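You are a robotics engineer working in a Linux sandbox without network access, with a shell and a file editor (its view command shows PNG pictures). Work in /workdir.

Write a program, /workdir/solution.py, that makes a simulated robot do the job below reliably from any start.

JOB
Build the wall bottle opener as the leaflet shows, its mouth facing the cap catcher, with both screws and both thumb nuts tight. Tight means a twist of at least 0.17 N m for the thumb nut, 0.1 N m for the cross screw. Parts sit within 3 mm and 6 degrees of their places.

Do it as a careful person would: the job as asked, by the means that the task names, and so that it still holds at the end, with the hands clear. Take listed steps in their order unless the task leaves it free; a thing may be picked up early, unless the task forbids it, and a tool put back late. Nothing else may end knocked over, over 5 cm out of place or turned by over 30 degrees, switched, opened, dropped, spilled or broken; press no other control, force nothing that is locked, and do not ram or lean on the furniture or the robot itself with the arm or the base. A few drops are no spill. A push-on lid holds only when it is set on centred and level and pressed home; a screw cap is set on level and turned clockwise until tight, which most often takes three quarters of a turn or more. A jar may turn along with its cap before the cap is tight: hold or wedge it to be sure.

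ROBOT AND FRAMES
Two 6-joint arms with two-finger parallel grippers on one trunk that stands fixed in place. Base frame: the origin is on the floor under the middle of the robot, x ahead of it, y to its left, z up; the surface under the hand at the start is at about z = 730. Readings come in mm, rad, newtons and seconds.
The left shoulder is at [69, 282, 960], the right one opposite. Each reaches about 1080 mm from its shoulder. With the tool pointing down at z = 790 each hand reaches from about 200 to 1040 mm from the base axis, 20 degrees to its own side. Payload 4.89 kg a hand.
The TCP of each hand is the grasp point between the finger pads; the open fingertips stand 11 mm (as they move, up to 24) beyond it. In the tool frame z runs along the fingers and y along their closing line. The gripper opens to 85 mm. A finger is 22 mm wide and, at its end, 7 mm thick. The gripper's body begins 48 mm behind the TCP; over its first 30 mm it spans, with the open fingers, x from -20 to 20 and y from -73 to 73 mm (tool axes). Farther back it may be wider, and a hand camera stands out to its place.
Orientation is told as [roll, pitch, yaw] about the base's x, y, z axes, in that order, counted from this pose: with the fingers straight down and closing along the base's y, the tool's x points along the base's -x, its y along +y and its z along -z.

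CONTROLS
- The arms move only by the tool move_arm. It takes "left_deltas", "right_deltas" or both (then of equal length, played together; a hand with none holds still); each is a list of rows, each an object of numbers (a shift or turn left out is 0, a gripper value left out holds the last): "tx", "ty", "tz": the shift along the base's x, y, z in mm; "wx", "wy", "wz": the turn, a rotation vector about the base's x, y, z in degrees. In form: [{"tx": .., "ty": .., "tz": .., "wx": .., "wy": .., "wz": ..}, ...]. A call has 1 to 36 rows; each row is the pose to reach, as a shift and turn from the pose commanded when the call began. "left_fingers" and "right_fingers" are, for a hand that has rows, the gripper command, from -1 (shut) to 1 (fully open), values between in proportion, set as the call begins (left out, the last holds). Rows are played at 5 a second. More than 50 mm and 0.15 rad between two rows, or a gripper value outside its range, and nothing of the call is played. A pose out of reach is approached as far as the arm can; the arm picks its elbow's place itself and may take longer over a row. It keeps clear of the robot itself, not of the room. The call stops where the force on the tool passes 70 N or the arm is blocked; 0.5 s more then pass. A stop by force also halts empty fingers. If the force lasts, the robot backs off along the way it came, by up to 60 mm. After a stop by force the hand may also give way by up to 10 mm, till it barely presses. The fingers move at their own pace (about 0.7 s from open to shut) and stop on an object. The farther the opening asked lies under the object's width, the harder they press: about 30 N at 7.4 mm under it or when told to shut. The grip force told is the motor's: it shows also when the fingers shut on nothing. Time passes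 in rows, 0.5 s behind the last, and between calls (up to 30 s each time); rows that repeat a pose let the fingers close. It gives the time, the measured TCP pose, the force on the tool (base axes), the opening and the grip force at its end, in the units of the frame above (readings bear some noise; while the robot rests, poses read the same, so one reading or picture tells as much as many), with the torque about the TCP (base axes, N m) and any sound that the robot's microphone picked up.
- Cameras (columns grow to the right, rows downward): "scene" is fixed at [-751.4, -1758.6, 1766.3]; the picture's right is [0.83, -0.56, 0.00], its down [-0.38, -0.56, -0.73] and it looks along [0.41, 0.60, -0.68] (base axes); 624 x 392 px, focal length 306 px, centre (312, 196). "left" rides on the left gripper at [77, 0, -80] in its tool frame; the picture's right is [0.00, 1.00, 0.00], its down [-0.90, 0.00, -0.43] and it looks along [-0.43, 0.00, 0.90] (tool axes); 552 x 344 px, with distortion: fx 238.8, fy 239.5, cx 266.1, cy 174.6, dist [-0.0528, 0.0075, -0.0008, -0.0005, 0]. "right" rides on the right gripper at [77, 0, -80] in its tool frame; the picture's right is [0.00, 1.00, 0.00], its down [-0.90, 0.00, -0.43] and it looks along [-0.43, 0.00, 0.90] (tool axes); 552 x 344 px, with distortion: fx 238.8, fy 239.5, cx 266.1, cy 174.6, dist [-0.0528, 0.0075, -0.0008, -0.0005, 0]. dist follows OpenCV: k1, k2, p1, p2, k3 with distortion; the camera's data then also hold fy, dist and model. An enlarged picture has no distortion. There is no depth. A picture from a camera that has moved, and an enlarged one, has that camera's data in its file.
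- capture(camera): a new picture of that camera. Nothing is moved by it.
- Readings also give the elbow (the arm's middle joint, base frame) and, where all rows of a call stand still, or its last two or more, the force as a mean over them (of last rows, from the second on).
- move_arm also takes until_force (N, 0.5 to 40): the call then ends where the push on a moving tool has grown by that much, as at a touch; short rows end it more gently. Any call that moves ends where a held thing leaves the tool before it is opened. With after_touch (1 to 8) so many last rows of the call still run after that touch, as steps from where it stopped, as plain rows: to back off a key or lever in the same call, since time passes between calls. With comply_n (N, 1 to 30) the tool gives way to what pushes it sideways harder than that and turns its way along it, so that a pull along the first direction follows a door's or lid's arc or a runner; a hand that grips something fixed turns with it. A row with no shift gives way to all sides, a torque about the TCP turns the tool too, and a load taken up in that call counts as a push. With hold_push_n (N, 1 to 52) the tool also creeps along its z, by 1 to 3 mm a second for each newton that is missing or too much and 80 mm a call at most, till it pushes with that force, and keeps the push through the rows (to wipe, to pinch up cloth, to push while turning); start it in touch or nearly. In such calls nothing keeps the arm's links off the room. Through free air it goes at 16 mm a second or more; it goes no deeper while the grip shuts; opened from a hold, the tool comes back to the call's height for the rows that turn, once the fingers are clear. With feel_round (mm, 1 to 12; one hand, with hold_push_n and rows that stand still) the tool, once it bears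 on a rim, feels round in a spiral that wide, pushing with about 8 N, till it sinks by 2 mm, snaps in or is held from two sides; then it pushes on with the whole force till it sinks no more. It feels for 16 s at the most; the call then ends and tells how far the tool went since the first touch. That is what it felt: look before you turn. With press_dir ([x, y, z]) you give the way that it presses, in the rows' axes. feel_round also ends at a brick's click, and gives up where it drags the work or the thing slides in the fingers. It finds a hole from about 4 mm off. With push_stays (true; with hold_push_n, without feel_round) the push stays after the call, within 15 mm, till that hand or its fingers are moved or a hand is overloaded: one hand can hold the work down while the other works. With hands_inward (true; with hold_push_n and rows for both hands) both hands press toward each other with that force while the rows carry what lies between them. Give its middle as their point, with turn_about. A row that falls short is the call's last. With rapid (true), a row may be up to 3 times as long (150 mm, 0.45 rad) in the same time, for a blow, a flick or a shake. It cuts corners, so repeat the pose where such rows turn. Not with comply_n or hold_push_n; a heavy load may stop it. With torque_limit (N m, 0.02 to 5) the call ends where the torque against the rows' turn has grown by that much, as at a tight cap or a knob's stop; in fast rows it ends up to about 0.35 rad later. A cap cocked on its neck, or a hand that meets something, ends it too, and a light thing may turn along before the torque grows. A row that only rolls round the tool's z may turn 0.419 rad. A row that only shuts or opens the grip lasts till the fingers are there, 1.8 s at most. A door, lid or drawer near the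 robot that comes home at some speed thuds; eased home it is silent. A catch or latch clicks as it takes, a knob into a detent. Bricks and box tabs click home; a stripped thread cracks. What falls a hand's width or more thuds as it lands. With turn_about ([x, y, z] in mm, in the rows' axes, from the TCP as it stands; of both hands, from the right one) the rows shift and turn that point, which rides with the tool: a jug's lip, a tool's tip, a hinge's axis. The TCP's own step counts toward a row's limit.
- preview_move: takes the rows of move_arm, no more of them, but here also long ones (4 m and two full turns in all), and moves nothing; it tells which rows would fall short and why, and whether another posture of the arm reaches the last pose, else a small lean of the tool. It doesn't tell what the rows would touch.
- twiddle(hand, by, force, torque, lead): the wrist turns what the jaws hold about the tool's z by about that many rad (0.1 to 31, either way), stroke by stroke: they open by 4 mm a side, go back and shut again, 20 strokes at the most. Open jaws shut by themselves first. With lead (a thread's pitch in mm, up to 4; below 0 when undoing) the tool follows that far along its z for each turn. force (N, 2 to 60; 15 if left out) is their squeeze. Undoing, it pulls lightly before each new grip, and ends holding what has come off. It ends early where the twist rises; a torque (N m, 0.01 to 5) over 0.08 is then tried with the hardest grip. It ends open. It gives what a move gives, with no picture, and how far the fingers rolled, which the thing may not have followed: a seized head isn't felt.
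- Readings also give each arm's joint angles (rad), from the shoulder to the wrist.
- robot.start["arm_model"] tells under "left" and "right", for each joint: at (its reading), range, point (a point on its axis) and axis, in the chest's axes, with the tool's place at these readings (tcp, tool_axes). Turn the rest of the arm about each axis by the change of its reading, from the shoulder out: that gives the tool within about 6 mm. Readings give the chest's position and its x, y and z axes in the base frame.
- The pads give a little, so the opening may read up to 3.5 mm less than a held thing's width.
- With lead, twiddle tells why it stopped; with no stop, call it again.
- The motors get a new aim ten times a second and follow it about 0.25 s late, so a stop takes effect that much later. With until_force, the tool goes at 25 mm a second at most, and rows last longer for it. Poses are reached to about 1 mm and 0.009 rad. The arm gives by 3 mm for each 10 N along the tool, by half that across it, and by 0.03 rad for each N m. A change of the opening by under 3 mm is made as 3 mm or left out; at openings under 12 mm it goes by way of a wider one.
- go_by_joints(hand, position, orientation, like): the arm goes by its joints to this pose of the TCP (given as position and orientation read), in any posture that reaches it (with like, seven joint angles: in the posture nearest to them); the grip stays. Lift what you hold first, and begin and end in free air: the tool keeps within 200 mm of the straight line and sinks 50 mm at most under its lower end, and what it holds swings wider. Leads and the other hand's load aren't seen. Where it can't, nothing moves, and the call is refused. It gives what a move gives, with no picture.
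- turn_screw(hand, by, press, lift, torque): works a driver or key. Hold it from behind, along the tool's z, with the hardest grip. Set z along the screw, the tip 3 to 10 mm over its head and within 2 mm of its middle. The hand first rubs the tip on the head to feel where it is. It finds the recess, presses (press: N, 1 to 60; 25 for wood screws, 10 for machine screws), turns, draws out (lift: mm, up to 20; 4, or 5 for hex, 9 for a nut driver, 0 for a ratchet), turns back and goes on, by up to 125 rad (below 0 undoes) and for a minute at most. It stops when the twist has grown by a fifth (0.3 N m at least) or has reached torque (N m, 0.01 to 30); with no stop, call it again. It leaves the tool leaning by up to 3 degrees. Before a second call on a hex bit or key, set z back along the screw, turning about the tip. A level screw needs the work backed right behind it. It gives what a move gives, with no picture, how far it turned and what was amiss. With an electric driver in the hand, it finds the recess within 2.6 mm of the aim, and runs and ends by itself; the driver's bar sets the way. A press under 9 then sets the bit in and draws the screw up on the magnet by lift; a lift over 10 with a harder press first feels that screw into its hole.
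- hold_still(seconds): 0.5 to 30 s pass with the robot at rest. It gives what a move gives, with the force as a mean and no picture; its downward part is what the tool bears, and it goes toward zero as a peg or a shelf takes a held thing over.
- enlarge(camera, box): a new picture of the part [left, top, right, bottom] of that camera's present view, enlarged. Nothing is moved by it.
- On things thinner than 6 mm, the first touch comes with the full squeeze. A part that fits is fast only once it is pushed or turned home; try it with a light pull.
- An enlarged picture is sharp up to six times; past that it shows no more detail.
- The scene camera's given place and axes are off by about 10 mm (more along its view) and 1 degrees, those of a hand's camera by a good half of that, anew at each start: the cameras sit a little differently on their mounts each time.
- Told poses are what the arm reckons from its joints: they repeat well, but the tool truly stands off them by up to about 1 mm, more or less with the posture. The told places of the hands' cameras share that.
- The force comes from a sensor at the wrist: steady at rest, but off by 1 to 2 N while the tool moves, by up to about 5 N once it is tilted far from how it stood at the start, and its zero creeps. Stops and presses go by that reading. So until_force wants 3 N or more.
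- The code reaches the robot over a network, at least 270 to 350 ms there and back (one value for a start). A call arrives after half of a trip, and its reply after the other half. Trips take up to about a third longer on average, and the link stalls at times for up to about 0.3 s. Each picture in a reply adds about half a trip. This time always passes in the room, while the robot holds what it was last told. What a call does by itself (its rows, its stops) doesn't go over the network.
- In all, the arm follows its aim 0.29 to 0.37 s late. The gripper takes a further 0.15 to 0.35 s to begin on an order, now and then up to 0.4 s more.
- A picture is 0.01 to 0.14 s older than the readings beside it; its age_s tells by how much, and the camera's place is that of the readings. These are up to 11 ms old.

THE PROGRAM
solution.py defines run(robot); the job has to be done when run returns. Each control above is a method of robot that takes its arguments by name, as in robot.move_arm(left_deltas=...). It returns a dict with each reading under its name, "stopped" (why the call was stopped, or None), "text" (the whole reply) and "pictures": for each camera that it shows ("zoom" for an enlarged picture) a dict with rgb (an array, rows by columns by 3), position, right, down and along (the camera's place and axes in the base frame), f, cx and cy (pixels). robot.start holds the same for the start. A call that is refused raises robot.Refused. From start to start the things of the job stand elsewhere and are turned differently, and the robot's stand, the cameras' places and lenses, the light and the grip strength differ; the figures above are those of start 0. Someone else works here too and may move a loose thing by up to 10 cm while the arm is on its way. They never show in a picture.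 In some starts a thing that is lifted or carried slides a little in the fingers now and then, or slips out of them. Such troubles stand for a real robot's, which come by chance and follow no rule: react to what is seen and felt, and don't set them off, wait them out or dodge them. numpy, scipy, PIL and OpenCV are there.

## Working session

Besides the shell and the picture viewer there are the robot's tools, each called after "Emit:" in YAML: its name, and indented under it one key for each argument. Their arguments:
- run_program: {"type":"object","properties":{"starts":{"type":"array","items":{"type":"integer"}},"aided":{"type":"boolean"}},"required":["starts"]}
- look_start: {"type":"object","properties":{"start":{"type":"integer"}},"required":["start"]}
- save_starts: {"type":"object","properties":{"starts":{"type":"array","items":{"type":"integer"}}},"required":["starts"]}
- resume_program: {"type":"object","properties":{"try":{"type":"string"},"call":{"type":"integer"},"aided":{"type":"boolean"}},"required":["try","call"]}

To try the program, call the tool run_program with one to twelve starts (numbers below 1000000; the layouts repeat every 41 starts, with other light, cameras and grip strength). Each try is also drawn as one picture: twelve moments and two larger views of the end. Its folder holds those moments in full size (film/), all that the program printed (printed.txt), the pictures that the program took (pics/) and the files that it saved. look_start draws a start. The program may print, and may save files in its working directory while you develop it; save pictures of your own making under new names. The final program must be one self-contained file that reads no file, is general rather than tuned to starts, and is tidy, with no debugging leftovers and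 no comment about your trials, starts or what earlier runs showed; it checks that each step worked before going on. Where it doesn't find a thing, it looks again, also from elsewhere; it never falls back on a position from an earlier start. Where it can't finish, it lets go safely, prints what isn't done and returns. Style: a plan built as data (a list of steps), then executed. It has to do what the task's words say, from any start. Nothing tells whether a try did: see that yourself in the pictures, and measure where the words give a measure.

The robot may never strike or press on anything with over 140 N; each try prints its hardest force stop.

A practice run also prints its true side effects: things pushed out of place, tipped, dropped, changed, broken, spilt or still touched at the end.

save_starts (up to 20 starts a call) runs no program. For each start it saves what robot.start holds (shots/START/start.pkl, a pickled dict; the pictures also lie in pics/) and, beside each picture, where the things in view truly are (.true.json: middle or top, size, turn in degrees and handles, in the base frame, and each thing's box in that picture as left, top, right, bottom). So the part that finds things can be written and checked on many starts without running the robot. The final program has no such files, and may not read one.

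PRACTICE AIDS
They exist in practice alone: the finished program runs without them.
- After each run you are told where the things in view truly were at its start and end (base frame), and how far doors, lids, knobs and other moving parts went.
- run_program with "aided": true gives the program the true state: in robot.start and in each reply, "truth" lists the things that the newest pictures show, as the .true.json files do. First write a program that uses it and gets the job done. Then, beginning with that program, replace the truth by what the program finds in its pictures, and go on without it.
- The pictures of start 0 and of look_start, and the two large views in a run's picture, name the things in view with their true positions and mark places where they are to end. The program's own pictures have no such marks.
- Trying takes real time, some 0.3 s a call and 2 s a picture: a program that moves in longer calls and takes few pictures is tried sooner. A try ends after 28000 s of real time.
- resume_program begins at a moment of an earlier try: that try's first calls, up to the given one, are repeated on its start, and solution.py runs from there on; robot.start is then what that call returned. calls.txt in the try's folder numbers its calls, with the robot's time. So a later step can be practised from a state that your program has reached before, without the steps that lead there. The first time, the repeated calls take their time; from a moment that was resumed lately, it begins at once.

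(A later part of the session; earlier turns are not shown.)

```bash
cd /workdir && sed -n 399,660p src/g_bench.py
```

```text
    def take(self, hand, thing, grip, tool):
        """Picks a thing up with the tool at this pose, after a last look at it from just above."""
        kind, relief, way = thing.kind, self.relief(thing), way_in(tool)
        heights = np.arange(25, 200, 3)
        lifts = self.lift_for(hand, shifted(tool, -np.outer(heights, way)), self.relief(), MAX_OPENING)
        height = heights[np.argmax(lifts <= 0)]
        self.shunned.append(tool)
        self.travel(hand, shifted(tool, -way * height), MAX_OPENING)
        view = hand.look(thing.middle, 2 * kind.radius + 16)
        seen = self.fit(thing, [view], (3, 3, 0.2, 0, 0, 5), (4, 2.5, 1.5, 1, 0.6))
        DEV.seen("last look", thing, seen)  # DEV
        if seen.count > 15 and seen.support < 0.3 or np.linalg.norm(apply(seen.pose, kind.middle) - thing.middle) > 5:
            raise Setback(f"the {kind.name} is not where it was seen")
        change = shifted(seen.pose, Z * (thing.pose[2, 3] - seen.pose[2, 3])) @ inv(thing.pose)
        thing.pose, tool = change @ thing.pose, change @ tool
        opening = next((span for span in (grip.width + 14, grip.width + 10)
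                        if relief.room(hand, tool[None], grip.width, span, margin=3)[0] > 0), grip.width + 6)
        above = shifted(tool, -way * height)
        hand.follow(hand.between(hand.aim, above) + [above] * 3, opening)
        empty = hand.force
        hand.settle(shifted(tool, -way * (height - 10)))
        if hand.feel(way * (way @ (tool[:3, 3] - hand.pose[:3, 3])), force=5, step=5):
            if way @ (tool[:3, 3] - hand.pose[:3, 3]) > 3:
                raise Setback(f"the fingers met something above the {kind.name}")
            hand.move(shifted(hand.aim, -way))
        self.grasp(hand, thing, grip)
        thing.home = thing.pose if thing.home is None else thing.home
        foot = hand.aim
        hand.follow([shifted(foot, Z * h) for h in (2, 4, 6, 6, 6, 6)])
        DEV.log("weight", kind.name, empty - hand.force)  # DEV
        if (empty - hand.force)[2] > kind.weight + 2.8:
            hand.move(foot, step=2)
            self.let_go(hand)
            raise Setback(f"the {kind.name} is caught on something")
        self.shunned.pop()
        hand.move(shifted(foot, Z * 25), step=10)
        self.check_load(hand)

    def grasp(self, hand, thing, grip):
        """Shuts the fingers, which centre the thing between them."""
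        before = hand.opening
        hand.fingers(0)
        DEV.log("grasp", thing.kind.name, hand.side, "opening", hand.opening, "of", grip.width, "force", hand.force)  # DEV
        if abs(hand.opening + 0.5 - grip.width) > min(3.2, grip.width / 3):
            hand.fingers(before)
            raise Setback(f"the fingers missed the {thing.kind.name}")
        held = inv(hand.pose) @ thing.pose
        ideal = min((inv(twin @ grip.tool) for twin in thing.kind.twins), key=lambda T: gap(T, held)[1])
        pinched = apply(inv(ideal), vec(0, 0, fingertip(grip.width) - 6))
        R = swing(held[:3, :3] @ ideal[1, :3], Y) @ held[:3, :3]
        hand.load = Load(thing, grip, pose(apply(held, pinched) * vec(1, 0, 1) - R @ pinched, R))
        thing.place = None

    def check_grip(self, hand):
        """Makes sure that the hand still has its load."""
        if hand.opening < 2:
            hand.lose()
        if hand.opening < hand.load.grip.width - 5 and hand.load.grip not in DRIVER_BUTT:
            raise Setback(f"the {hand.load.thing.kind.name} has twisted in the fingers")
        self.update()

    def fit_load(self, hand, views):
        """The load's pose: close to where it was, unless it fits clearly better slid or turned between the pads."""
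        thing, kind, pads = hand.load.thing, hand.load.thing.kind, hand.pads
        seen = self.fit(thing, views, (0.5, 0.5, 0.3, 0.5, 1, 0.5), (1, 0.7, 0.5, 0.5), about=pads)
        slides, turns = kind.radius * vec(0.05, 0.1, 0.17, 0.25, 0.35, 0.47), (4, 8, 13, 19, 26, 34)
        sweeps = [slips(4, *turns) + slips(0, *slides) + slips(2, *slides),
                  slips(4, *turns[:3]) + slips(0, *slides[:3]) + slips(2, *slides[:3])]
        slid = self.fit(thing, views, (2, 0.5, 2, 0.7, 4, 0.7), (3, 2, 1.5, 1, 0.6, 0.5), about=pads, enough=0.8,
                        sweeps=sweeps * (seen.support < (0.6 if kind.turned else 0.8)))
        better = slid.support > seen.support + (0.18 if kind.turned else 0.1) and slid.count > 0.7 * seen.count
        return slid if better else seen

    def check_load(self, hand):
        """Finds how the load sits in the fingers. A panel shows its own hand little more than an edge, so once it seems
        to have moved the other hand looks at it too, and then draws back out of the way."""
        self.check_grip(hand)
        load, thing = hand.load, hand.load.thing
        view = hand.look(thing.middle, 2 * thing.kind.radius + 10)
        seen = self.fit_load(hand, [view])
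        if thing.kind in (SIDE, BOTTOM):
            load.doubtful |= seen.support < 0.65 or seen.count < 30 or max(gap(seen.pose, thing.pose)) > 2.5
        if load.doubtful and self.watch(hand, thing.middle):
            DEV.loaded(hand, seen, load.held, "alone")  # DEV
            watcher = hand.mate
            side = watcher.look(thing.middle, 240)
            watcher.play(watcher.between(watcher.aim, watcher.aim @ pose(-Z * 90)))
            self.align([side])
            seen = self.fit_load(hand, [view, side])
        DEV.loaded(hand, seen, load.held)  # DEV
        load.held = inv(hand.pose) @ seen.pose
        self.update()

    def face(self, hand, poses, hardness=1.0):
        """Chooses the pose to which the load is best brought in its present grip, and the way round; None if there is
        none."""
        load, kind, relief = hand.load, hand.load.thing.kind, self.relief()
        grips = [Grip(flat(0, 0, 0, spin) @ inv(load.held), load.grip.width, 0, True)
                 for spin in ((0, 4, 7.5, 11) if kind.turned else (0,))]
        options = [(cost, tool, T) for T in poses
                   for cost, tool in zip(*holds(relief, hand, T, kind, grips, hardness, -2, self.shunned))]
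        cost, tool, T = min(options, key=lambda option: option[0])
        if np.isinf(cost):
            return None
        load.held = inv(tool) @ T
        return T

    def let_go(self, hand, spare=8.0):
        load, hand.load = hand.load, None
        load.thing.pose = hand.pose @ load.held
        hand.fingers(load.grip.width + spare)
        hand.move(shifted(hand.aim, -35 * way_in(hand.aim)), step=12)

    def lay(self, hand, wanted=None):
        """Puts the load down on the table: at the pose that is wanted if it can, or else wherever it can."""
        kind = hand.load.thing.kind
        T = None if wanted is None else self.face(hand, [wanted])
        T = self.face(hand, [T for T, _ in self.stops(kind)]) if T is None else T
        if T is None:
            T = kind.lying(tool_axes(hand.heading(MEETING)) @ hand.load.held[:3, :3], *self.free_spots(kind)[0])
        self.travel(hand, shifted(T @ inv(hand.load.held), Z * 24))
        hand.feel(-Z * 29, force=3.5, step=4)
        self.let_go(hand)

    def shove(self, thing, anchors, distance, hands=None, toward=None):
        """Shifts a thing by one of some points on it, with the fingertips behind it: toward a heading, or else
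        nearer."""
        reliefs = self.relief(), self.relief(thing)
        options = [(*rake(*reliefs, hand, thing, anchor, distance, toward), hand)
                   for anchor in anchors for hand in hands or self.hands]
        cost, start, shift, hand = min(options, key=lambda option: option[0])
        if np.isinf(cost):
            raise Setback(f"there is no way to take the {thing.kind.name}")
        DEV.log("shove", thing.kind.name, hand.side, cost, start[:3, 3], shift)  # DEV
        thing.home = thing.pose if thing.home is None else thing.home
        self.travel(hand, shifted(start, Z * 40), 0)
        if hand.feel(-Z * 40, force=4, step=5):
            hand.move(shifted(hand.aim, Z * 1.5))
        hand.feel(shift, force=14, step=5)
        thing.pose = shifted(thing.pose, (hand.pose[:3, 3] - start[:3, 3] - 5 * unit(shift)) * vec(1, 1, 0))
        hand.move(shifted(hand.aim, -4 * unit(shift)))
        hand.move(shifted(hand.aim, Z * 40), step=12)

    def fetch(self, thing, finish, goals=()):
        """Takes a thing up in a grip that suits its job, laying it down on the way if need be, and tells with which
        hand. Finish gives the job's costs for a relief. If the thing turns out to be at one of the goals, it is left
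        there."""
        kind = thing.kind
        for _ in range(7):
            self.inspect(thing, goals)
            if any(sits_at(kind, thing.pose, goal) for goal in goals):
                return None
            relief, stops = self.relief(thing), self.stops(kind)
            leg = next_leg(relief, self.hands, thing, finish(relief), stops, self.shunned)
            blocker = self.blocker(thing, leg is None)
            DEV.leg(thing, leg, blocker)  # DEV
            if blocker:
                self.move_aside(blocker)
            elif leg is None:
                self.dislodge(thing)
            else:
                self.take(leg.hand, thing, leg.grip, leg.tool)
                if leg.stop is None:
                    return leg.hand
                self.lay(leg.hand, leg.stop)
        raise Setback(f"the {kind.name} would not come into a good grip")

    def dislodge(self, thing):
        """Shifts a thing that the hands cannot get at or, if it lies against the board, pushes the board away from
        it."""
        kind, board, half = thing.kind, self.board, BOARD.corners.max(0) * vec(1, 1, 0)
        point = apply(inv(board.pose), thing.middle) * vec(1, 1, 0)
        inward = np.clip(point, -half, half) - point
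        if 0 < np.linalg.norm(inward) < kind.radius + 25 and self.can_take(thing, board):
            beside = point + np.outer((-40, 40, -70, 70), np.cross(Z, unit(inward)))
            with suppress(Setback):
                self.shove(board, apply(board.pose, np.clip(beside, -0.85 * half, 0.85 * half)), 22,
                           toward=yaw_of(board.pose) + heading_of(inward))
                return self.inspect(board)
        axis = np.eye(3)[np.ptp(kind.corners, axis=0).argmax()]
        self.shove(thing, apply(thing.pose, kind.middle + np.outer((0, -0.7, 0.7), axis) * kind.radius), 40)

    def blocker(self, thing, stuck):
        """A loose part that lies on a thing or, if the hands are stuck, one that keeps them from it."""
        top = Relief([thing])
        loose = [other for other in self.standing(thing) if other.kind.grips and other.place is None]
        for other in loose:
            if other.middle[2] > top.at(other.middle) > TABLE + 1:
                return other
        for other in loose if stuck else ():
            if (np.linalg.norm(other.middle - thing.middle) < other.kind.radius + thing.kind.radius + 60
                    and self.can_take(other) and self.can_take(thing, other) and not self.can_take(thing)):
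                return other
        return None

    def can_take(self, thing, *without):
        return np.isfinite(hold_costs(self.relief(thing, *without), self.hands, thing.pose, thing.kind)[0]).any()

    def move_aside(self, thing):
        spot = thing.kind.lying(turn(thing.kind.rests[0]), *self.free_spots(thing.kind)[0])
        self.lay(self.fetch(thing, lambda relief: hold_costs(relief, self.hands, spot, thing.kind)[0]), spot)

    def hold_out(self, giver, grips):
        """Holds a load out to the other hand, which looks at it from the side. Tells in which of some grips that hand
        is to take it, and the pose of its tool in the load's frame."""
        taker, load = giver.mate, giver.load
        thing, lengthwise = load.thing, 2 if load.grip in DRIVER_BUTT else 0
        for _ in range(3):
            options = []
            for grip, on_thing in ((grip, twin @ grip.tool) for grip in grips for twin in thing.kind.twins):
                facing = load.held @ on_thing
                down, across = unit(Z + facing[:3, 2]), unit(facing[:3, 2] - Z)
                in_tool = np.array([across, down, np.cross(across, down)])
                giving = pose(MEETING, np.column_stack([giver.sign * Y, -Z, -giver.sign * X]) @ in_tool)
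                taking = giving @ facing
                if giver.reaches(giving) and taker.reaches(taking) and abs(facing[2, 2]) < 0.35:
                    options.append((max(abs(giver.roll(giving)), abs(taker.roll(taking))), giving, grip, on_thing))
            if not options:
                break
            _, giving, grip, on_thing = min(options, key=lambda option: option[0])
            self.travel(giver, giving)
            if not self.watch(giver, apply(giving @ load.held, thing.kind.middle)):
                break
            seen = self.fit(thing, [taker.look(thing.middle, 2 * thing.kind.radius + 20)], (2, 1.5, 2, 0.7, 3, 0.7),
                            about=giver.pads, enough=0.6,
                            sweeps=[slips(4, 3, 6), slips(lengthwise, 5, 10, 15), slips(4, *range(4, 50, 4))])
            DEV.seen("side look", thing, seen)  # DEV
            if seen.support < 0.3:
                break
            swung, load.held = gap(seen.pose, thing.pose)[1], inv(giver.pose) @ seen.pose
            if swung < 15:
                self.update()
                return grip, on_thing
        raise Setback(f"the hands cannot pass the {thing.kind.name}")

    def hand_over(self, giver, grips):
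        """Passes a load in mid air to the other hand, in one of some grips, with the hands leaning toward each
        other."""
        taker, thing, back = giver.mate, giver.load.thing, pose(-Z * 85)
        grip, on_thing = self.hold_out(giver, grips)
        self.cross(taker, thing.pose @ on_thing @ back, MAX_OPENING)
        try:
            taker.move(thing.pose @ on_thing @ pose(-Z * 20), step=15)
            view = taker.look(thing.middle, 1.5 * thing.kind.radius)
            seen = self.fit(thing, [view], (1, 1, 0.3, 0.2, 0.2, 0.2), (4, 3, 2, 1, 0.7),
                            about=taker.pose @ pose(Z * 35))
            DEV.seen("hand-over", thing, seen)  # DEV
            taking = (seen.pose if seen.support > 0.3 else thing.pose) @ on_thing
            taker.move(taking, grip.width + 20, step=6)
            thing.pose = taking @ inv(on_thing)
            self.grasp(taker, thing, grip)
            giver.load = None
        finally:
            idle = taker if giver.load else giver
            idle.fingers(MAX_OPENING)
            idle.move(idle.aim @ back, step=20)
            self.park(idle)
        return taker
```

```bash
cd /workdir && awk '/STEP set the second screw/{p=1} /STEP drive the first/{p=0} p' runs/031_start167/log.txt | sed -E 's/\[ +/[/g; s/ +/ /g' | cut -c1-150 | head -130
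```

```text
[243s v43] STEP set the second screw in its hole cpu 41
[255s v45] recognised screw right support 0.7 fill 0.44 at [624. -156. 734.] scores [1.21 1.24 1.24 0.83 0.66 0.93 0.93 -0.07 0.72 1.24]
[255s v45] leg screw left grip 3 stop at [595. 225. 732.] lean 0
[267s v46] last look screw support 0.74 241 moved [0.18 -0.27 0.01] 
[275s v46] grasp screw left opening 10.8 of 10.9 force [0.37 0.27 0.25]
[277s v46] weight screw [0.41 0. 0.12]
[279s v47] load screw support 0.75 178 slid [0.03 -0.11 0.02] [0.01 -0.15 -0.03] 
[298s v49] recognised screw left support 0.68 fill 0.43 at [600. 220. 734.] scores [1.23 1.18 1.18 -0.1 1.17 -0.11 0.75 1.23]
[298s v49] leg screw left grip 3 stop at [495. 285. 732.] lean 0
[302s v50] last look screw support 0.77 243 moved [0.19 0.21 -0. ] 
[311s v50] grasp screw left opening 10.4 of 10.9 force [0.02 0.12 0.87]
[313s v50] weight screw [-0.01 -0.19 0.34]
[314s v51] load screw support 0.76 172 slid [-0.15 0.19 -0.1 ] [-0.02 0.09 0.04] 
[332s v53] recognised screw left support 0.73 fill 0.49 at [499. 280. 733.] scores [1.31 1.3 0.99 0.76 1.2 1.04 -0.26 0.77 1.3 ]
[332s v53] leg screw left grip 3 stop at [595. 225. 732.] lean 0
[337s v54] last look screw support 0.67 241 moved [0.1 -0. 0. ] 
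[346s v54] grasp screw left opening 10.4 of 10.9 force [0.38 0.12 0.64]
[348s v54] weight screw [0.32 -0.18 0.14]
[350s v55] load screw support 0.78 172 slid [-0.09 0.12 -0.1 ] [-0.01 0.17 0.04] 
[367s v57] recognised screw left support 0.66 fill 0.42 at [600. 220. 734.] scores [1.22 1.17 1.17 0.88 0.11 -0.08 1.15 0.83 1.22]
[367s v57] leg screw left grip 3 stop at [495. 285. 732.] lean 0
[372s v58] last look screw support 0.75 241 moved [0.06 0.03 0.01] 
[380s v58] grasp screw left opening 10.4 of 10.9 force [0.35 0.23 0.16]
[382s v58] weight screw [0.19 -0.12 0.51]
[384s v59] load screw support 0.79 172 slid [-0.14 0.17 -0.09] [-0.03 0.08 0.09] 
[401s v61] recognised screw left support 0.7 fill 0.47 at [500. 280. 734.] scores [1.29 1.28 1.27 0.96 0.8 1.18 1.18 0.01 0.75 1.29]
[401s v61] leg screw left grip 3 stop at [595. 225. 732.] lean 0
[406s v62] last look screw support 0.75 241 moved [0.24 0.19 -0. ] 
[415s v62] grasp screw left opening 10.4 of 10.9 force [0.56 -0.07 0.46]
[417s v62] weight screw [-0.17 0.06 0.26]
[419s v63] load screw support 0.81 173 slid [0.01 0.21 -0.05] [-0.03 0.02 0.08] 
[436s v65] recognised screw left support 0.69 fill 0.47 at [600. 220. 733.] scores [1.23 1.21 0.89 -0.1 0.11 -0.12 0.81 1.23]
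[436s v65] leg screw left grip 3 stop at [495. 285. 732.] lean 0
[441s v66] last look screw support 0.76 241 moved [0.06 0.15 0.01] 
[448s v66] grasp screw left opening 10.4 of 10.9 force [0.73 0.12 0.52]
[451s v66] weight screw [0.24 -0.24 0.37]
[452s v67] load screw support 0.84 172 slid [0.03 0.11 -0.02] [-0.01 -0.14 0.01] 
[469s v69] recognised screw left support 0.73 fill 0.47 at [500. 280. 734.] scores [1.3 1.26 0.87 0.96 1.16 -0.27 0.74 1.3 ]
[469s v69] leg screw left grip 3 stop at [595. 225. 732.] lean 0
[474s v70] last look screw support 0.76 241 moved [-0.02 0.17 0. ] 
[483s v70] grasp screw left opening 10.4 of 10.9 force [0.69 0.09 0.5 ]
[485s v70] weight screw [0.29 -0.01 0.45]
[487s v71] load screw support 0.81 174 slid [0.09 0.33 -0.04] [-0.03 0.09 0.08] 
[496s v71] SETBACK Setback('the screw would not come into a good grip') fetch:1791 < pick:2145 < set_screw:2224
[496s v71] STEP look for harm after a setback cpu 64
[508s v73] board backboard support 0.89 1810 moved [-0.04 -0.14 -0.41] 
[508s v73] STEP set the second screw in its hole cpu 65
[521s v75] recognised screw left support 0.68 fill 0.46 at [600. 220. 734.] scores [1.24 1.2 0.87 0.07 -0.09 -0.17 0.8 1.24]
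[521s v75] leg screw left grip 3 stop at [495. 285. 732.] lean 0
[526s v76] last look screw support 0.72 241 moved [0.39 -0.06 -0. ] 
[535s v76] grasp screw left opening 10.4 of 10.9 force [0.56 -0.3 0.41]
[537s v76] weight screw [0.2 0.29 0.18]
[539s v77] load screw support 0.8 171 slid [-0.15 0.14 -0.06] [-0.02 -0.08 0.06] 
[556s v79] recognised screw left support 0.73 fill 0.5 at [499. 280. 733.] scores [1.29 1.26 0.87 0.79 1.23 -0.02 -0.32 0.8 1.29]
[556s v79] leg screw left grip 9 stop at [595. 225. 732.] lean 15
[561s v80] last look screw support 0.62 202 moved [0.07 0.03 0. ] 
[569s v80] grasp screw left opening 10.8 of 10.9 force [0.05 0.24 0.67]
[571s v80] weight screw [0.1 0.07 0.17]
[572s v81] load screw support 0.71 178 slid [0.03 0.17 -0. ] [-0.06 0.09 0.06] 
[590s v83] recognised screw left support 0.67 fill 0.48 at [600. 221. 733.] scores [1.24 1.21 0.88 -0.11 -0.27 0.81 1.24]
[590s v83] leg screw left grip 9 stop at [495. 285. 732.] lean 15
[594s v84] last look screw support 0.58 231 moved [0.09 0.14 -0.01] 
[603s v84] grasp screw left opening 10.8 of 10.9 force [0.48 -0.15 0.91]
[605s v84] weight screw [0.2 0.12 0.24]
[606s v85] load screw support 0.72 180 slid [-0.43 0.25 -0.12] [-0.06 -0.05 0.05] 
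[624s v87] recognised screw left support 0.73 fill 0.45 at [499. 280. 734.] scores [1.17 1.26 0.88 1. 0.95 -0.14 0.78 1.26]
[624s v87] leg screw right grip 1 last lean 60
[638s v88] last look screw support 0.68 206 moved [0.17 -0.02 -0. ] 
[647s v88] grasp screw right opening 10.4 of 10.9 force [1.44 -0.01 0.89]
[649s v88] weight screw [0.36 0.65 0.28]
[650s v89] load screw support 0.75 145 slid [0.18 0.36 -0. ] [-0.02 0.39 -0.04] 
[654s v89] CALL right {} stopped in row 12 (right hand): the held thing left the tool; the commanded pose is now the measured one ['heard: thud'] at [
[656s v89] SETBACK Setback('the screw slipped out of the fingers') lose:209 < play:200 < follow:216 < cross:1379 < travel:1346 < sight:2024 < aim_at:2
[656s v89] STEP look for harm after a setback cpu 78
[662s v91] board backboard support 0.89 1813 moved [-0.1 0.2 0.44] 
[662s v91] STEP set the second screw in its hole cpu 79
[684s v95] recognised screw left support 0.78 fill 0.62 at [663. 143. 734.] scores [1.33 1.34 1.34 1.33 0.9 1.27 1.27 1.27 0.72 1.33]
[684s v95] leg screw right grip 2 stop at [495. 205. 732.] lean 0
[697s v96] last look screw support 0.63 206 moved [0.63 0.27 0.02] 
[705s v96] grasp screw right opening 10.8 of 10.9 force [0.23 -0.06 -0.7 ]
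[707s v96] weight screw [-0.26 -0.19 -0.36]
[708s v97] load screw support 0.77 139 slid [-0.51 0.34 -0.21] [-0.02 -0.47 -0.02] 
[738s v99] recognised screw left support 0.74 fill 0.43 at [500. 199. 734.] scores [1.3 1.27 0.01 1.07 -0.32 0.76 1.3 ]
[738s v99] leg screw left grip 3 stop at [615. 225. 732.] lean 0
[742s v100] last look screw support 0.73 242 moved [-0.09 -0.37 0.01] 
[752s v100] grasp screw left opening 10.8 of 10.9 force [0.57 0.17 0.26]
[754s v100] weight screw [0.27 0.05 0.29]
[755s v101] load screw support 0.82 177 slid [-0.12 0.04 -0.1 ] [0.01 -0.02 -0.03] 
[773s v103] recognised screw left support 0.69 fill 0.45 at [619. 220. 734.] scores [1.24 1.21 1.21 0.9 -0. 0.06 -0.02 0.72 1.24]
[773s v103] leg screw left grip 3 stop at [495. 205. 732.] lean 0
[778s v104] last look screw support 0.74 242 moved [-0.12 -0.48 -0. ] 
[785s v104] grasp screw left opening 10.8 of 10.9 force [0.33 0.07 0.56]
[787s v104] weight screw [-0.29 0.08 0.04]
[789s v105] load screw support 0.81 180 slid [-0.23 -0.03 -0.09] [-0. -0.23 0.02] 
[806s v107] recognised screw left support 0.77 fill 0.39 at [500. 200. 734.] scores [1.12 1.3 0.02 0.02 0.85 0.72 1.29]
[806s v107] leg screw right grip 1 last lean 60
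[819s v108] last look screw support 0.66 204 moved [0.03 0.16 -0.01] 
[829s v108] grasp screw right opening 10.8 of 10.9 force [1.99 -0.23 0.92]
[831s v108] weight screw [0.07 0.44 -0.36]
[832s v109] load screw support 0.69 149 slid [-0.04 0.37 -0.02] [-0.03 0.47 -0.04] 
[841s v110] board backboard support 0.79 583 moved [-0.53 -0.15 -0.41] 
[841s v111] load screw support 0.77 149 slid [0. -0.05 -0.02] [0.05 0.6 -0.01] 
[846s v112] board backboard support 0.85 407 moved [-0.49 0.07 0.33] 
[846s v113] load screw support 0.68 151 slid [-0.02 0.1 -0.06] [-0.13 -0.01 0.02] 
[850s v113] lower screw at [-0.23 -0.01 0.16] force [1.6 -0.6 0.5]
[867s v115] board backboard support 0.71 593 moved [0.49 0.35 0.48] 
[867s v115] confirm screw support 0.56 308 off [0.28 0.5 5.64] [7.4 -2.15 -0. ] 
```

```bash
cd /workdir && cat src/e_plan.py; grep -n "SCREW" src/d_parts.py; cat dev/planall.py | head -40
```

```text
# ---------------------------------------------------------------------------------------------------------------------
# Room for the arm, and the choice of grips
# ---------------------------------------------------------------------------------------------------------------------

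MAP_CORNER, MAP_SIZE = vec(300, -800), (1000, 1600)
NEAREST_X = 480.0


@dataclass(eq=False)
class Thing:
    """Its place, in the board's frame, is set once it is fitted, and its home is where the robot first took it from. Of
    a lost thing the pose is only where it last was."""
    kind: Kind
    pose: np.ndarray
    place: np.ndarray = None
    home: np.ndarray = None
    lost: bool = False
    tight: bool = False

    @property
    def middle(self):
        return apply(self.pose, self.kind.middle)

    @property
    def boxes(self):
        return [(self.pose @ T, box) for T, box in self.kind.bulk]


FINGER = np.r_[skin(block(both(11), (0, 7), (-7, 0)), 5), skin(block(both(11), (0, 14), (-38, -7)), 6)]
KNUCKLE = np.r_[skin(block(both(14), (0, 26), (-52, -39)), 13), skin(block(both(20), (0, 30), (-72, -58)), 14)]
BODY = np.concatenate(
    [skin(box, 18) for box in (block(both(20), both(68), (-98, -66)), block((-57, -30), both(18), (-125, -83)),
                               block((60, 99), both(14), (-118, -83)))]
    + [[39 * along(a) + z * Z for a in range(0, 360, 24) for z in range(-205, -99, 21)]])
BALL = 48 * unit(np.array([p for p in itertools.product((-1, 0, 1), (-1, 0, 1), (-1, 0)) if any(p)], float))


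def carried(poses, points):
    return points @ np.swapaxes(poses[:, :3, :3], 1, 2) + poses[:, None, :3, 3]


class Relief:
    """The height of everything on the table, mm by mm."""

    def __init__(self, things):
        self.heights = np.full(MAP_SIZE, TABLE, np.float32)
        self.widened = {0: self.heights}
        for thing in things:
            for T, box in thing.boxes:
                self.add(T, box)

    def add(self, T, box):
        corners = apply(T, corners_of(box))[:, :2] - MAP_CORNER
        low, high = (np.clip(c, 0, MAP_SIZE).astype(int) for c in (corners.min(0), corners.max(0) + 2))
        x, y = np.mgrid[low[0]:high[0], low[1]:high[1]]
        feet = apply(inv(T), np.stack([x + MAP_CORNER[0], y + MAP_CORNER[1], 0 * x], -1))
        up = np.where(np.abs(T[2, :3]) < 1e-9, 1e-9, T[2, :3])
        a, b = (box[0] - feet) / up, (box[1] - feet) / up
        bottom, top = np.minimum(a, b).max(-1), np.maximum(a, b).min(-1)
        self.heights[x, y] = np.maximum(self.heights[x, y], np.where(top >= bottom, top, 0))

    def at(self, points, margin=0):
        """The greatest height within a margin of each point."""
        if margin not in self.widened:
            self.widened[margin] = cv2.dilate(
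                self.heights, cv2.getStructuringElement(cv2.MORPH_ELLIPSE, (2 * margin + 1,) * 2))
        cells = np.clip(np.round(points[..., :2] - MAP_CORNER), 0, np.subtract(MAP_SIZE, 1)).astype(int)
        return self.widened[margin][cells[..., 0], cells[..., 1]]

    def above(self, points, margin):
        return (points[..., 2] - self.at(points, margin)).min(-1)

    def room(self, hand, poses, width, opening, margin=1):
        """How far the hand could sink from each pose while its fingers are anywhere from a width to an opening."""
        def pair(points, span):
            points = points + vec(0, span / 2, fingertip(width))
            return np.r_[points, points * vec(1, -1, 1)]

        if len(poses) == 0:
            return np.zeros(0)
        spans = np.linspace(width, opening, 2 + int(opening - width) // 16)
        fingers = np.concatenate([pair(FINGER, span) for span in spans])
        middle, ahead, link = hand.wrist(poses)
        elbow_side = hand.sign * np.cross(Z, ahead)
        forearm_end = [middle - 105 * link + s * elbow_side for s in (0, 45, 90, 135)]
        joints = np.stack([middle, middle - 50 * link] + forearm_end, 1)
        return np.min([self.above(carried(poses, fingers), margin),
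                       self.above(carried(poses, np.r_[pair(KNUCKLE, opening), BODY]), 8) - 4,
                       self.above((joints[:, :, None] + BALL).reshape(len(poses), -1, 3), 20) - 15], axis=0)

    def shows(self, point, eye):
        path = point + np.outer(np.arange(4, 200, 2), unit(eye - point))
        return self.above(path, 0) > 0


def way_in(tool):
    """The way that the fingers come down on a thing: as steeply as they can without moving along their closing line."""
    closing = tool[..., :3, 1]
    return unit(closing * closing[..., 2:] - Z)


def failures(poses, shunned):
    """How many of the shunned tool poses are much the same as each of these."""
    return sum(np.abs((poses - tool)[..., :3, :] * (40, 40, 40, 1)).max((-1, -2)) < 8 for tool in shunned)


def holds(relief, hand, T, kind, grips, hardness=1.0, spare=0.0, shunned=()):
    """For each grip, the best tool pose for a thing at this pose, and its cost; that is infinite if none will do. Spare
    is the reach to be kept in hand; below zero it also lets the fingers graze. Shunned tool poses have failed
    before."""
    poses = T @ np.array(kind.twins)[:, None] @ np.array([grip.tool for grip in grips])
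    widths, skew = np.array([grip.width for grip in grips]), np.abs(poses[..., 2, 1])
    usable = (skew < (0.3 if kind.turned else 0.8)) & (poses[..., 2, 2] < -0.4)
    usable[usable] = hand.reaches(poses[usable], spare) & hand.reaches(shifted(poses[usable], Z * 70), spare)
    costs = np.full(usable.shape, np.inf)
    for width in set(widths[usable.any(0)]):
        chosen = usable & (widths == width)
        chosen[chosen] = relief.room(hand, poses[chosen], width, width + 6) > 0.3 + min(spare, 0)
        for back in (12, 30):
            askew = chosen & (skew > 0.3)
            chosen[askew] = relief.room(hand, shifted(poses[askew], -back * way_in(poses[askew])), width, width + 6) > 0
        tools = poses[chosen]
        lean = np.degrees(np.arccos(np.clip(-tools[:, 2, 2], -1, 1)))
        costs[chosen] = (hardness * (lean / 45) ** 2 + 10 * skew[chosen]
                         + 0.8 * (relief.room(hand, tools, width, width + 9, margin=3) < 0)
                         + 0.5 * ~hand.reaches(tools, 25) + 0.4 * (hand.roll(tools) / 170) ** 2)
    costs += 2 * failures(poses, shunned)
    best = costs.argmin(0), np.arange(len(grips))
    return costs[best] + [grip.cost / 2 for grip in grips], poses[best]


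def hold_costs(relief, hands, T, kind, **options):
    costs, poses = zip(*[holds(relief, hand, T, kind, kind.grips, **options) for hand in hands])
    return np.array(costs), np.array(poses)


@dataclass
class Leg:
    """One carry: by this hand in this grip, from a tool pose to a stop on the table or, with no stop, to its goal."""
    hand: Hand
    grip: Grip
    tool: np.ndarray
    stop: np.ndarray


def next_leg(relief, hands, thing, finish, stops, shunned=()):
    """The first carry of the cheapest way to get a thing into a grip for its job, or None. Finish is what the job costs
    with each hand in each grip. Stops are pairs of the pose in which it is let go and the pose in which it then
    lies."""
    kind, stop_cost = thing.kind, 2.5
    first, tools = hold_costs(relief, hands, thing.pose, kind, shunned=shunned)
    options = [(first + finish, None)]
    if np.isfinite(first.min()) and (first + finish).min() > first.min() + finish.min() + stop_cost:
        arrive = np.array([hold_costs(relief, hands, T, kind)[0] for T, _ in stops])
        leave = np.array([costs if T is then else hold_costs(relief, hands, then, kind)[0]
                          for costs, (T, then) in zip(arrive, stops)])
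        onward, between = (leave + finish).min((1, 2)), (leave[:, None] + arrive[None]).min((2, 3))
        for _ in range(2):
            onward = np.minimum(onward, (between + onward + stop_cost).min(1))
        options += [(first + costs + stop_cost + rest, T) for (T, _), costs, rest in zip(stops, arrive, onward)]
    costs, stop = min(options, key=lambda option: option[0].min())
    h, g = np.unravel_index(costs.argmin(), costs.shape)
    return Leg(hands[h], kind.grips[g], tools[h, g], stop) if np.isfinite(costs.min()) else None


def rake(relief, others, hand, thing, anchor, distance, toward=None):
    """A way to shift a point of a thing with shut fingers, toward a heading or else toward the hand: its cost, the
    tool's pose behind the thing and its shift. Others is the relief without the thing."""
    floor = others.at(thing.middle)
    outward, options = heading_of(anchor - hand.base), [(np.inf, None, None)]
    asides, ahead = ((0, -30, 30, -60, 60, -90, 90), outward + 180) if toward is None else ((0, -30, 30), toward)
    for aside, lean, yaw in itertools.product(asides, (0, 12, 24, 36, 45), (0, 90, -90)):
        way, R = along(ahead + aside), tool_axes(outward + wrap(ahead + aside - outward, 180) + yaw, lean, outward)
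        lowest = ((corners_of(block(both(11), both(7), (0, fingertip(0))))) @ R[2]).min()
        start = pose(np.r_[(anchor - fingertip(0) * R[:, 2])[:2], floor + 1.5 - lowest], R)
        behind = shifted(start[None], -np.outer(np.arange(6, thing.kind.radius + 40, 3), way))
        clear = relief.room(hand, behind, 0, 0, margin=3) > 0.5
        start = behind[clear.argmax()]
        path = shifted(start[None], np.outer(np.arange(0, distance + 12, 4), way))
        if (clear.any() and anchor[0] + way[0] * distance > NEAREST_X and hand.reaches(path).all()
                and hand.reaches(shifted(start, Z * 70)) and others.room(hand, path, 0, 0).min() > 0.5):
            options.append(((lean / 30) ** 2 + (aside / 45) ** 2 + (yaw == 0) / 3, start, way * (distance + 5)))
    return min(options, key=lambda option: option[0])
8:POCKET_X, SCREW_Y, SIDE_X, SIDE_Y, BOTTOM_X, STUDS_X = -75.0, 31.0, 92.0, 52.0, 130.0, (66.0, 118.0)
26:        shape.ring(vec(POCKET_X, SCREW_Y * s, POCKET_FLOOR), 2.5, 12)
38:        shape.ring(vec(0, SCREW_Y * s, FLANGE), 3.4, 14)
79:SCREW_SHAPE = Round([(0, 0), (2.1, 0), (2.8, 1.4), (2.8, 10.7), (5.45, 10.7), (5.45, 13.7), (3.8, 15.2), (0, 15.2)],
230:SCREW_SHANK, SCREW_HEAD, SCREW_LENGTH, SCREW_TILT = 10.7, 12.2, 15.2, 74.5
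262:SCREW = Kind("screw", SCREW_SHAPE, disc(3, (0, 11)) + disc(5.45, (SCREW_SHANK, SCREW_LENGTH)),
263:             [round_coat("steel", SCREW_SHAPE, 2)],
264:             pinches((0, 0, SCREW_HEAD), Y, -Z, 10.9, (14,), [(-7.2, 2.8)])
265:             + pinches((0, 0, SCREW_HEAD), Y, -Z, 10.9, (SCREW_TILT,), [(0, 4.3)], final=False)
266:             + pinches((0, 0, SCREW_HEAD), Y, -Z, 10.9, (30, 45, 60), [(-7.5, 3)], final=False)
267:             + pinches((0, 0, SCREW_HEAD), Y, -Z, 10.9, (90, 105, 118), [(7.5, 3)], final=False)
268:             + pinches((0, 0, SCREW_HEAD + 0.6), Y, -Z, 10.9, (135, 150), [(9, 1.2)], cost=1, final=False)
270:             + pinches((0, 0, 7.8), turn(Y * -SCREW_TILT) @ X, turn(Y * -SCREW_TILT) @ -Z, 15.7, LEANS, [(7.5, 2)],
272:             SPINS, [Y * SCREW_TILT, Y * 180], topples=[Y * 110], perches=[Y * 0])
294:SCREW_BLOCK = Kind("screw block", plain_shape(90, 40, 22), upright(block(both(45), both(20), (0, 22))), "walnut")
exec(open('/workdir/dev/common.py').read()); os.chdir('/tmp'); exec(open('/workdir/dev/devtools.py').read()); os.chdir('/workdir')
import json
class Rb: pass
TR=pickle.load(open('dev/truth9.pkl','rb'))
def bench_of(k):
    r=Rb(); r.start=pickle.load(open(f'shots/{k}/start.pkl','rb'))
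    b=Bench(r); DEV.truth={}
    for f in glob.glob(f'shots/{k}/pics/*.true.json'):
        tr=json.load(open(f)); DEV.note(dict(truth=tr if isinstance(tr,list) else tr['things']))
    DEV.note(dict(truth=TR.get(k,[]))); b.things=DEV.things()
    return b
def route(b,th,finish):
    """simulates fetch"""
    kind=th.kind; txt=''
    for _ in range(5):
        relief=b.relief(th); stops=b.stops(kind)
        leg=next_leg(relief,b.hands,th,finish(relief),stops)
        r=b.blocker(th,leg is None)
        if r: txt+=f'(aside {r.kind.name})'; r.pose=r.kind.lying(turn(r.kind.rests[0]),*b.free_spots(r.kind)[0]); continue
        if leg is None:
            def shove(t,anchors,distance,hands=None,toward=None):
                nonlocal txt
                rs=b.relief(),b.relief(t)
                cost,start,shift=min((rake(*rs,h,t,a,distance,toward) for a in anchors for h in b.hands),key=lambda o:o[0])
                if np.isinf(cost): raise Setback('x')
                txt+=f'(shove {t.kind.name[:3]})'; t.pose=shifted(t.pose,shift-5*unit(shift)); b.update()
            b.shove=shove; b.inspect=lambda t:None
            try: b.dislodge(th)
            except Setback: return txt+f'FAIL{np.round(th.middle)}'
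            continue
        a=angle_between(leg.tool[:3,2],-Z)
        txt+=f"{leg.hand.side[0]}{a:.0f}"+('' if leg.stop is None else '*')
        if leg.stop is None: return txt
        th.pose=next(t for s,t in stops if s is leg.stop)
    return txt+'LOOP'
def near(b,point,distance):
    hand=min(b.hands,key=lambda h:np.linalg.norm(apply(b.board.pose,point)-h.base))
    cost,start,shift=min((rake(b.relief(),b.relief(b.board),hand,b.board,a,distance) for a in apply(b.board.pose,[point+X*x for x in (0,-25,25,-50,50)])),key=lambda o:o[0])
    if np.isinf(cost): return '(BOARDFAIL)'
    b.board.pose=shifted(b.board.pose,shift-5*unit(shift)); b.update()
```

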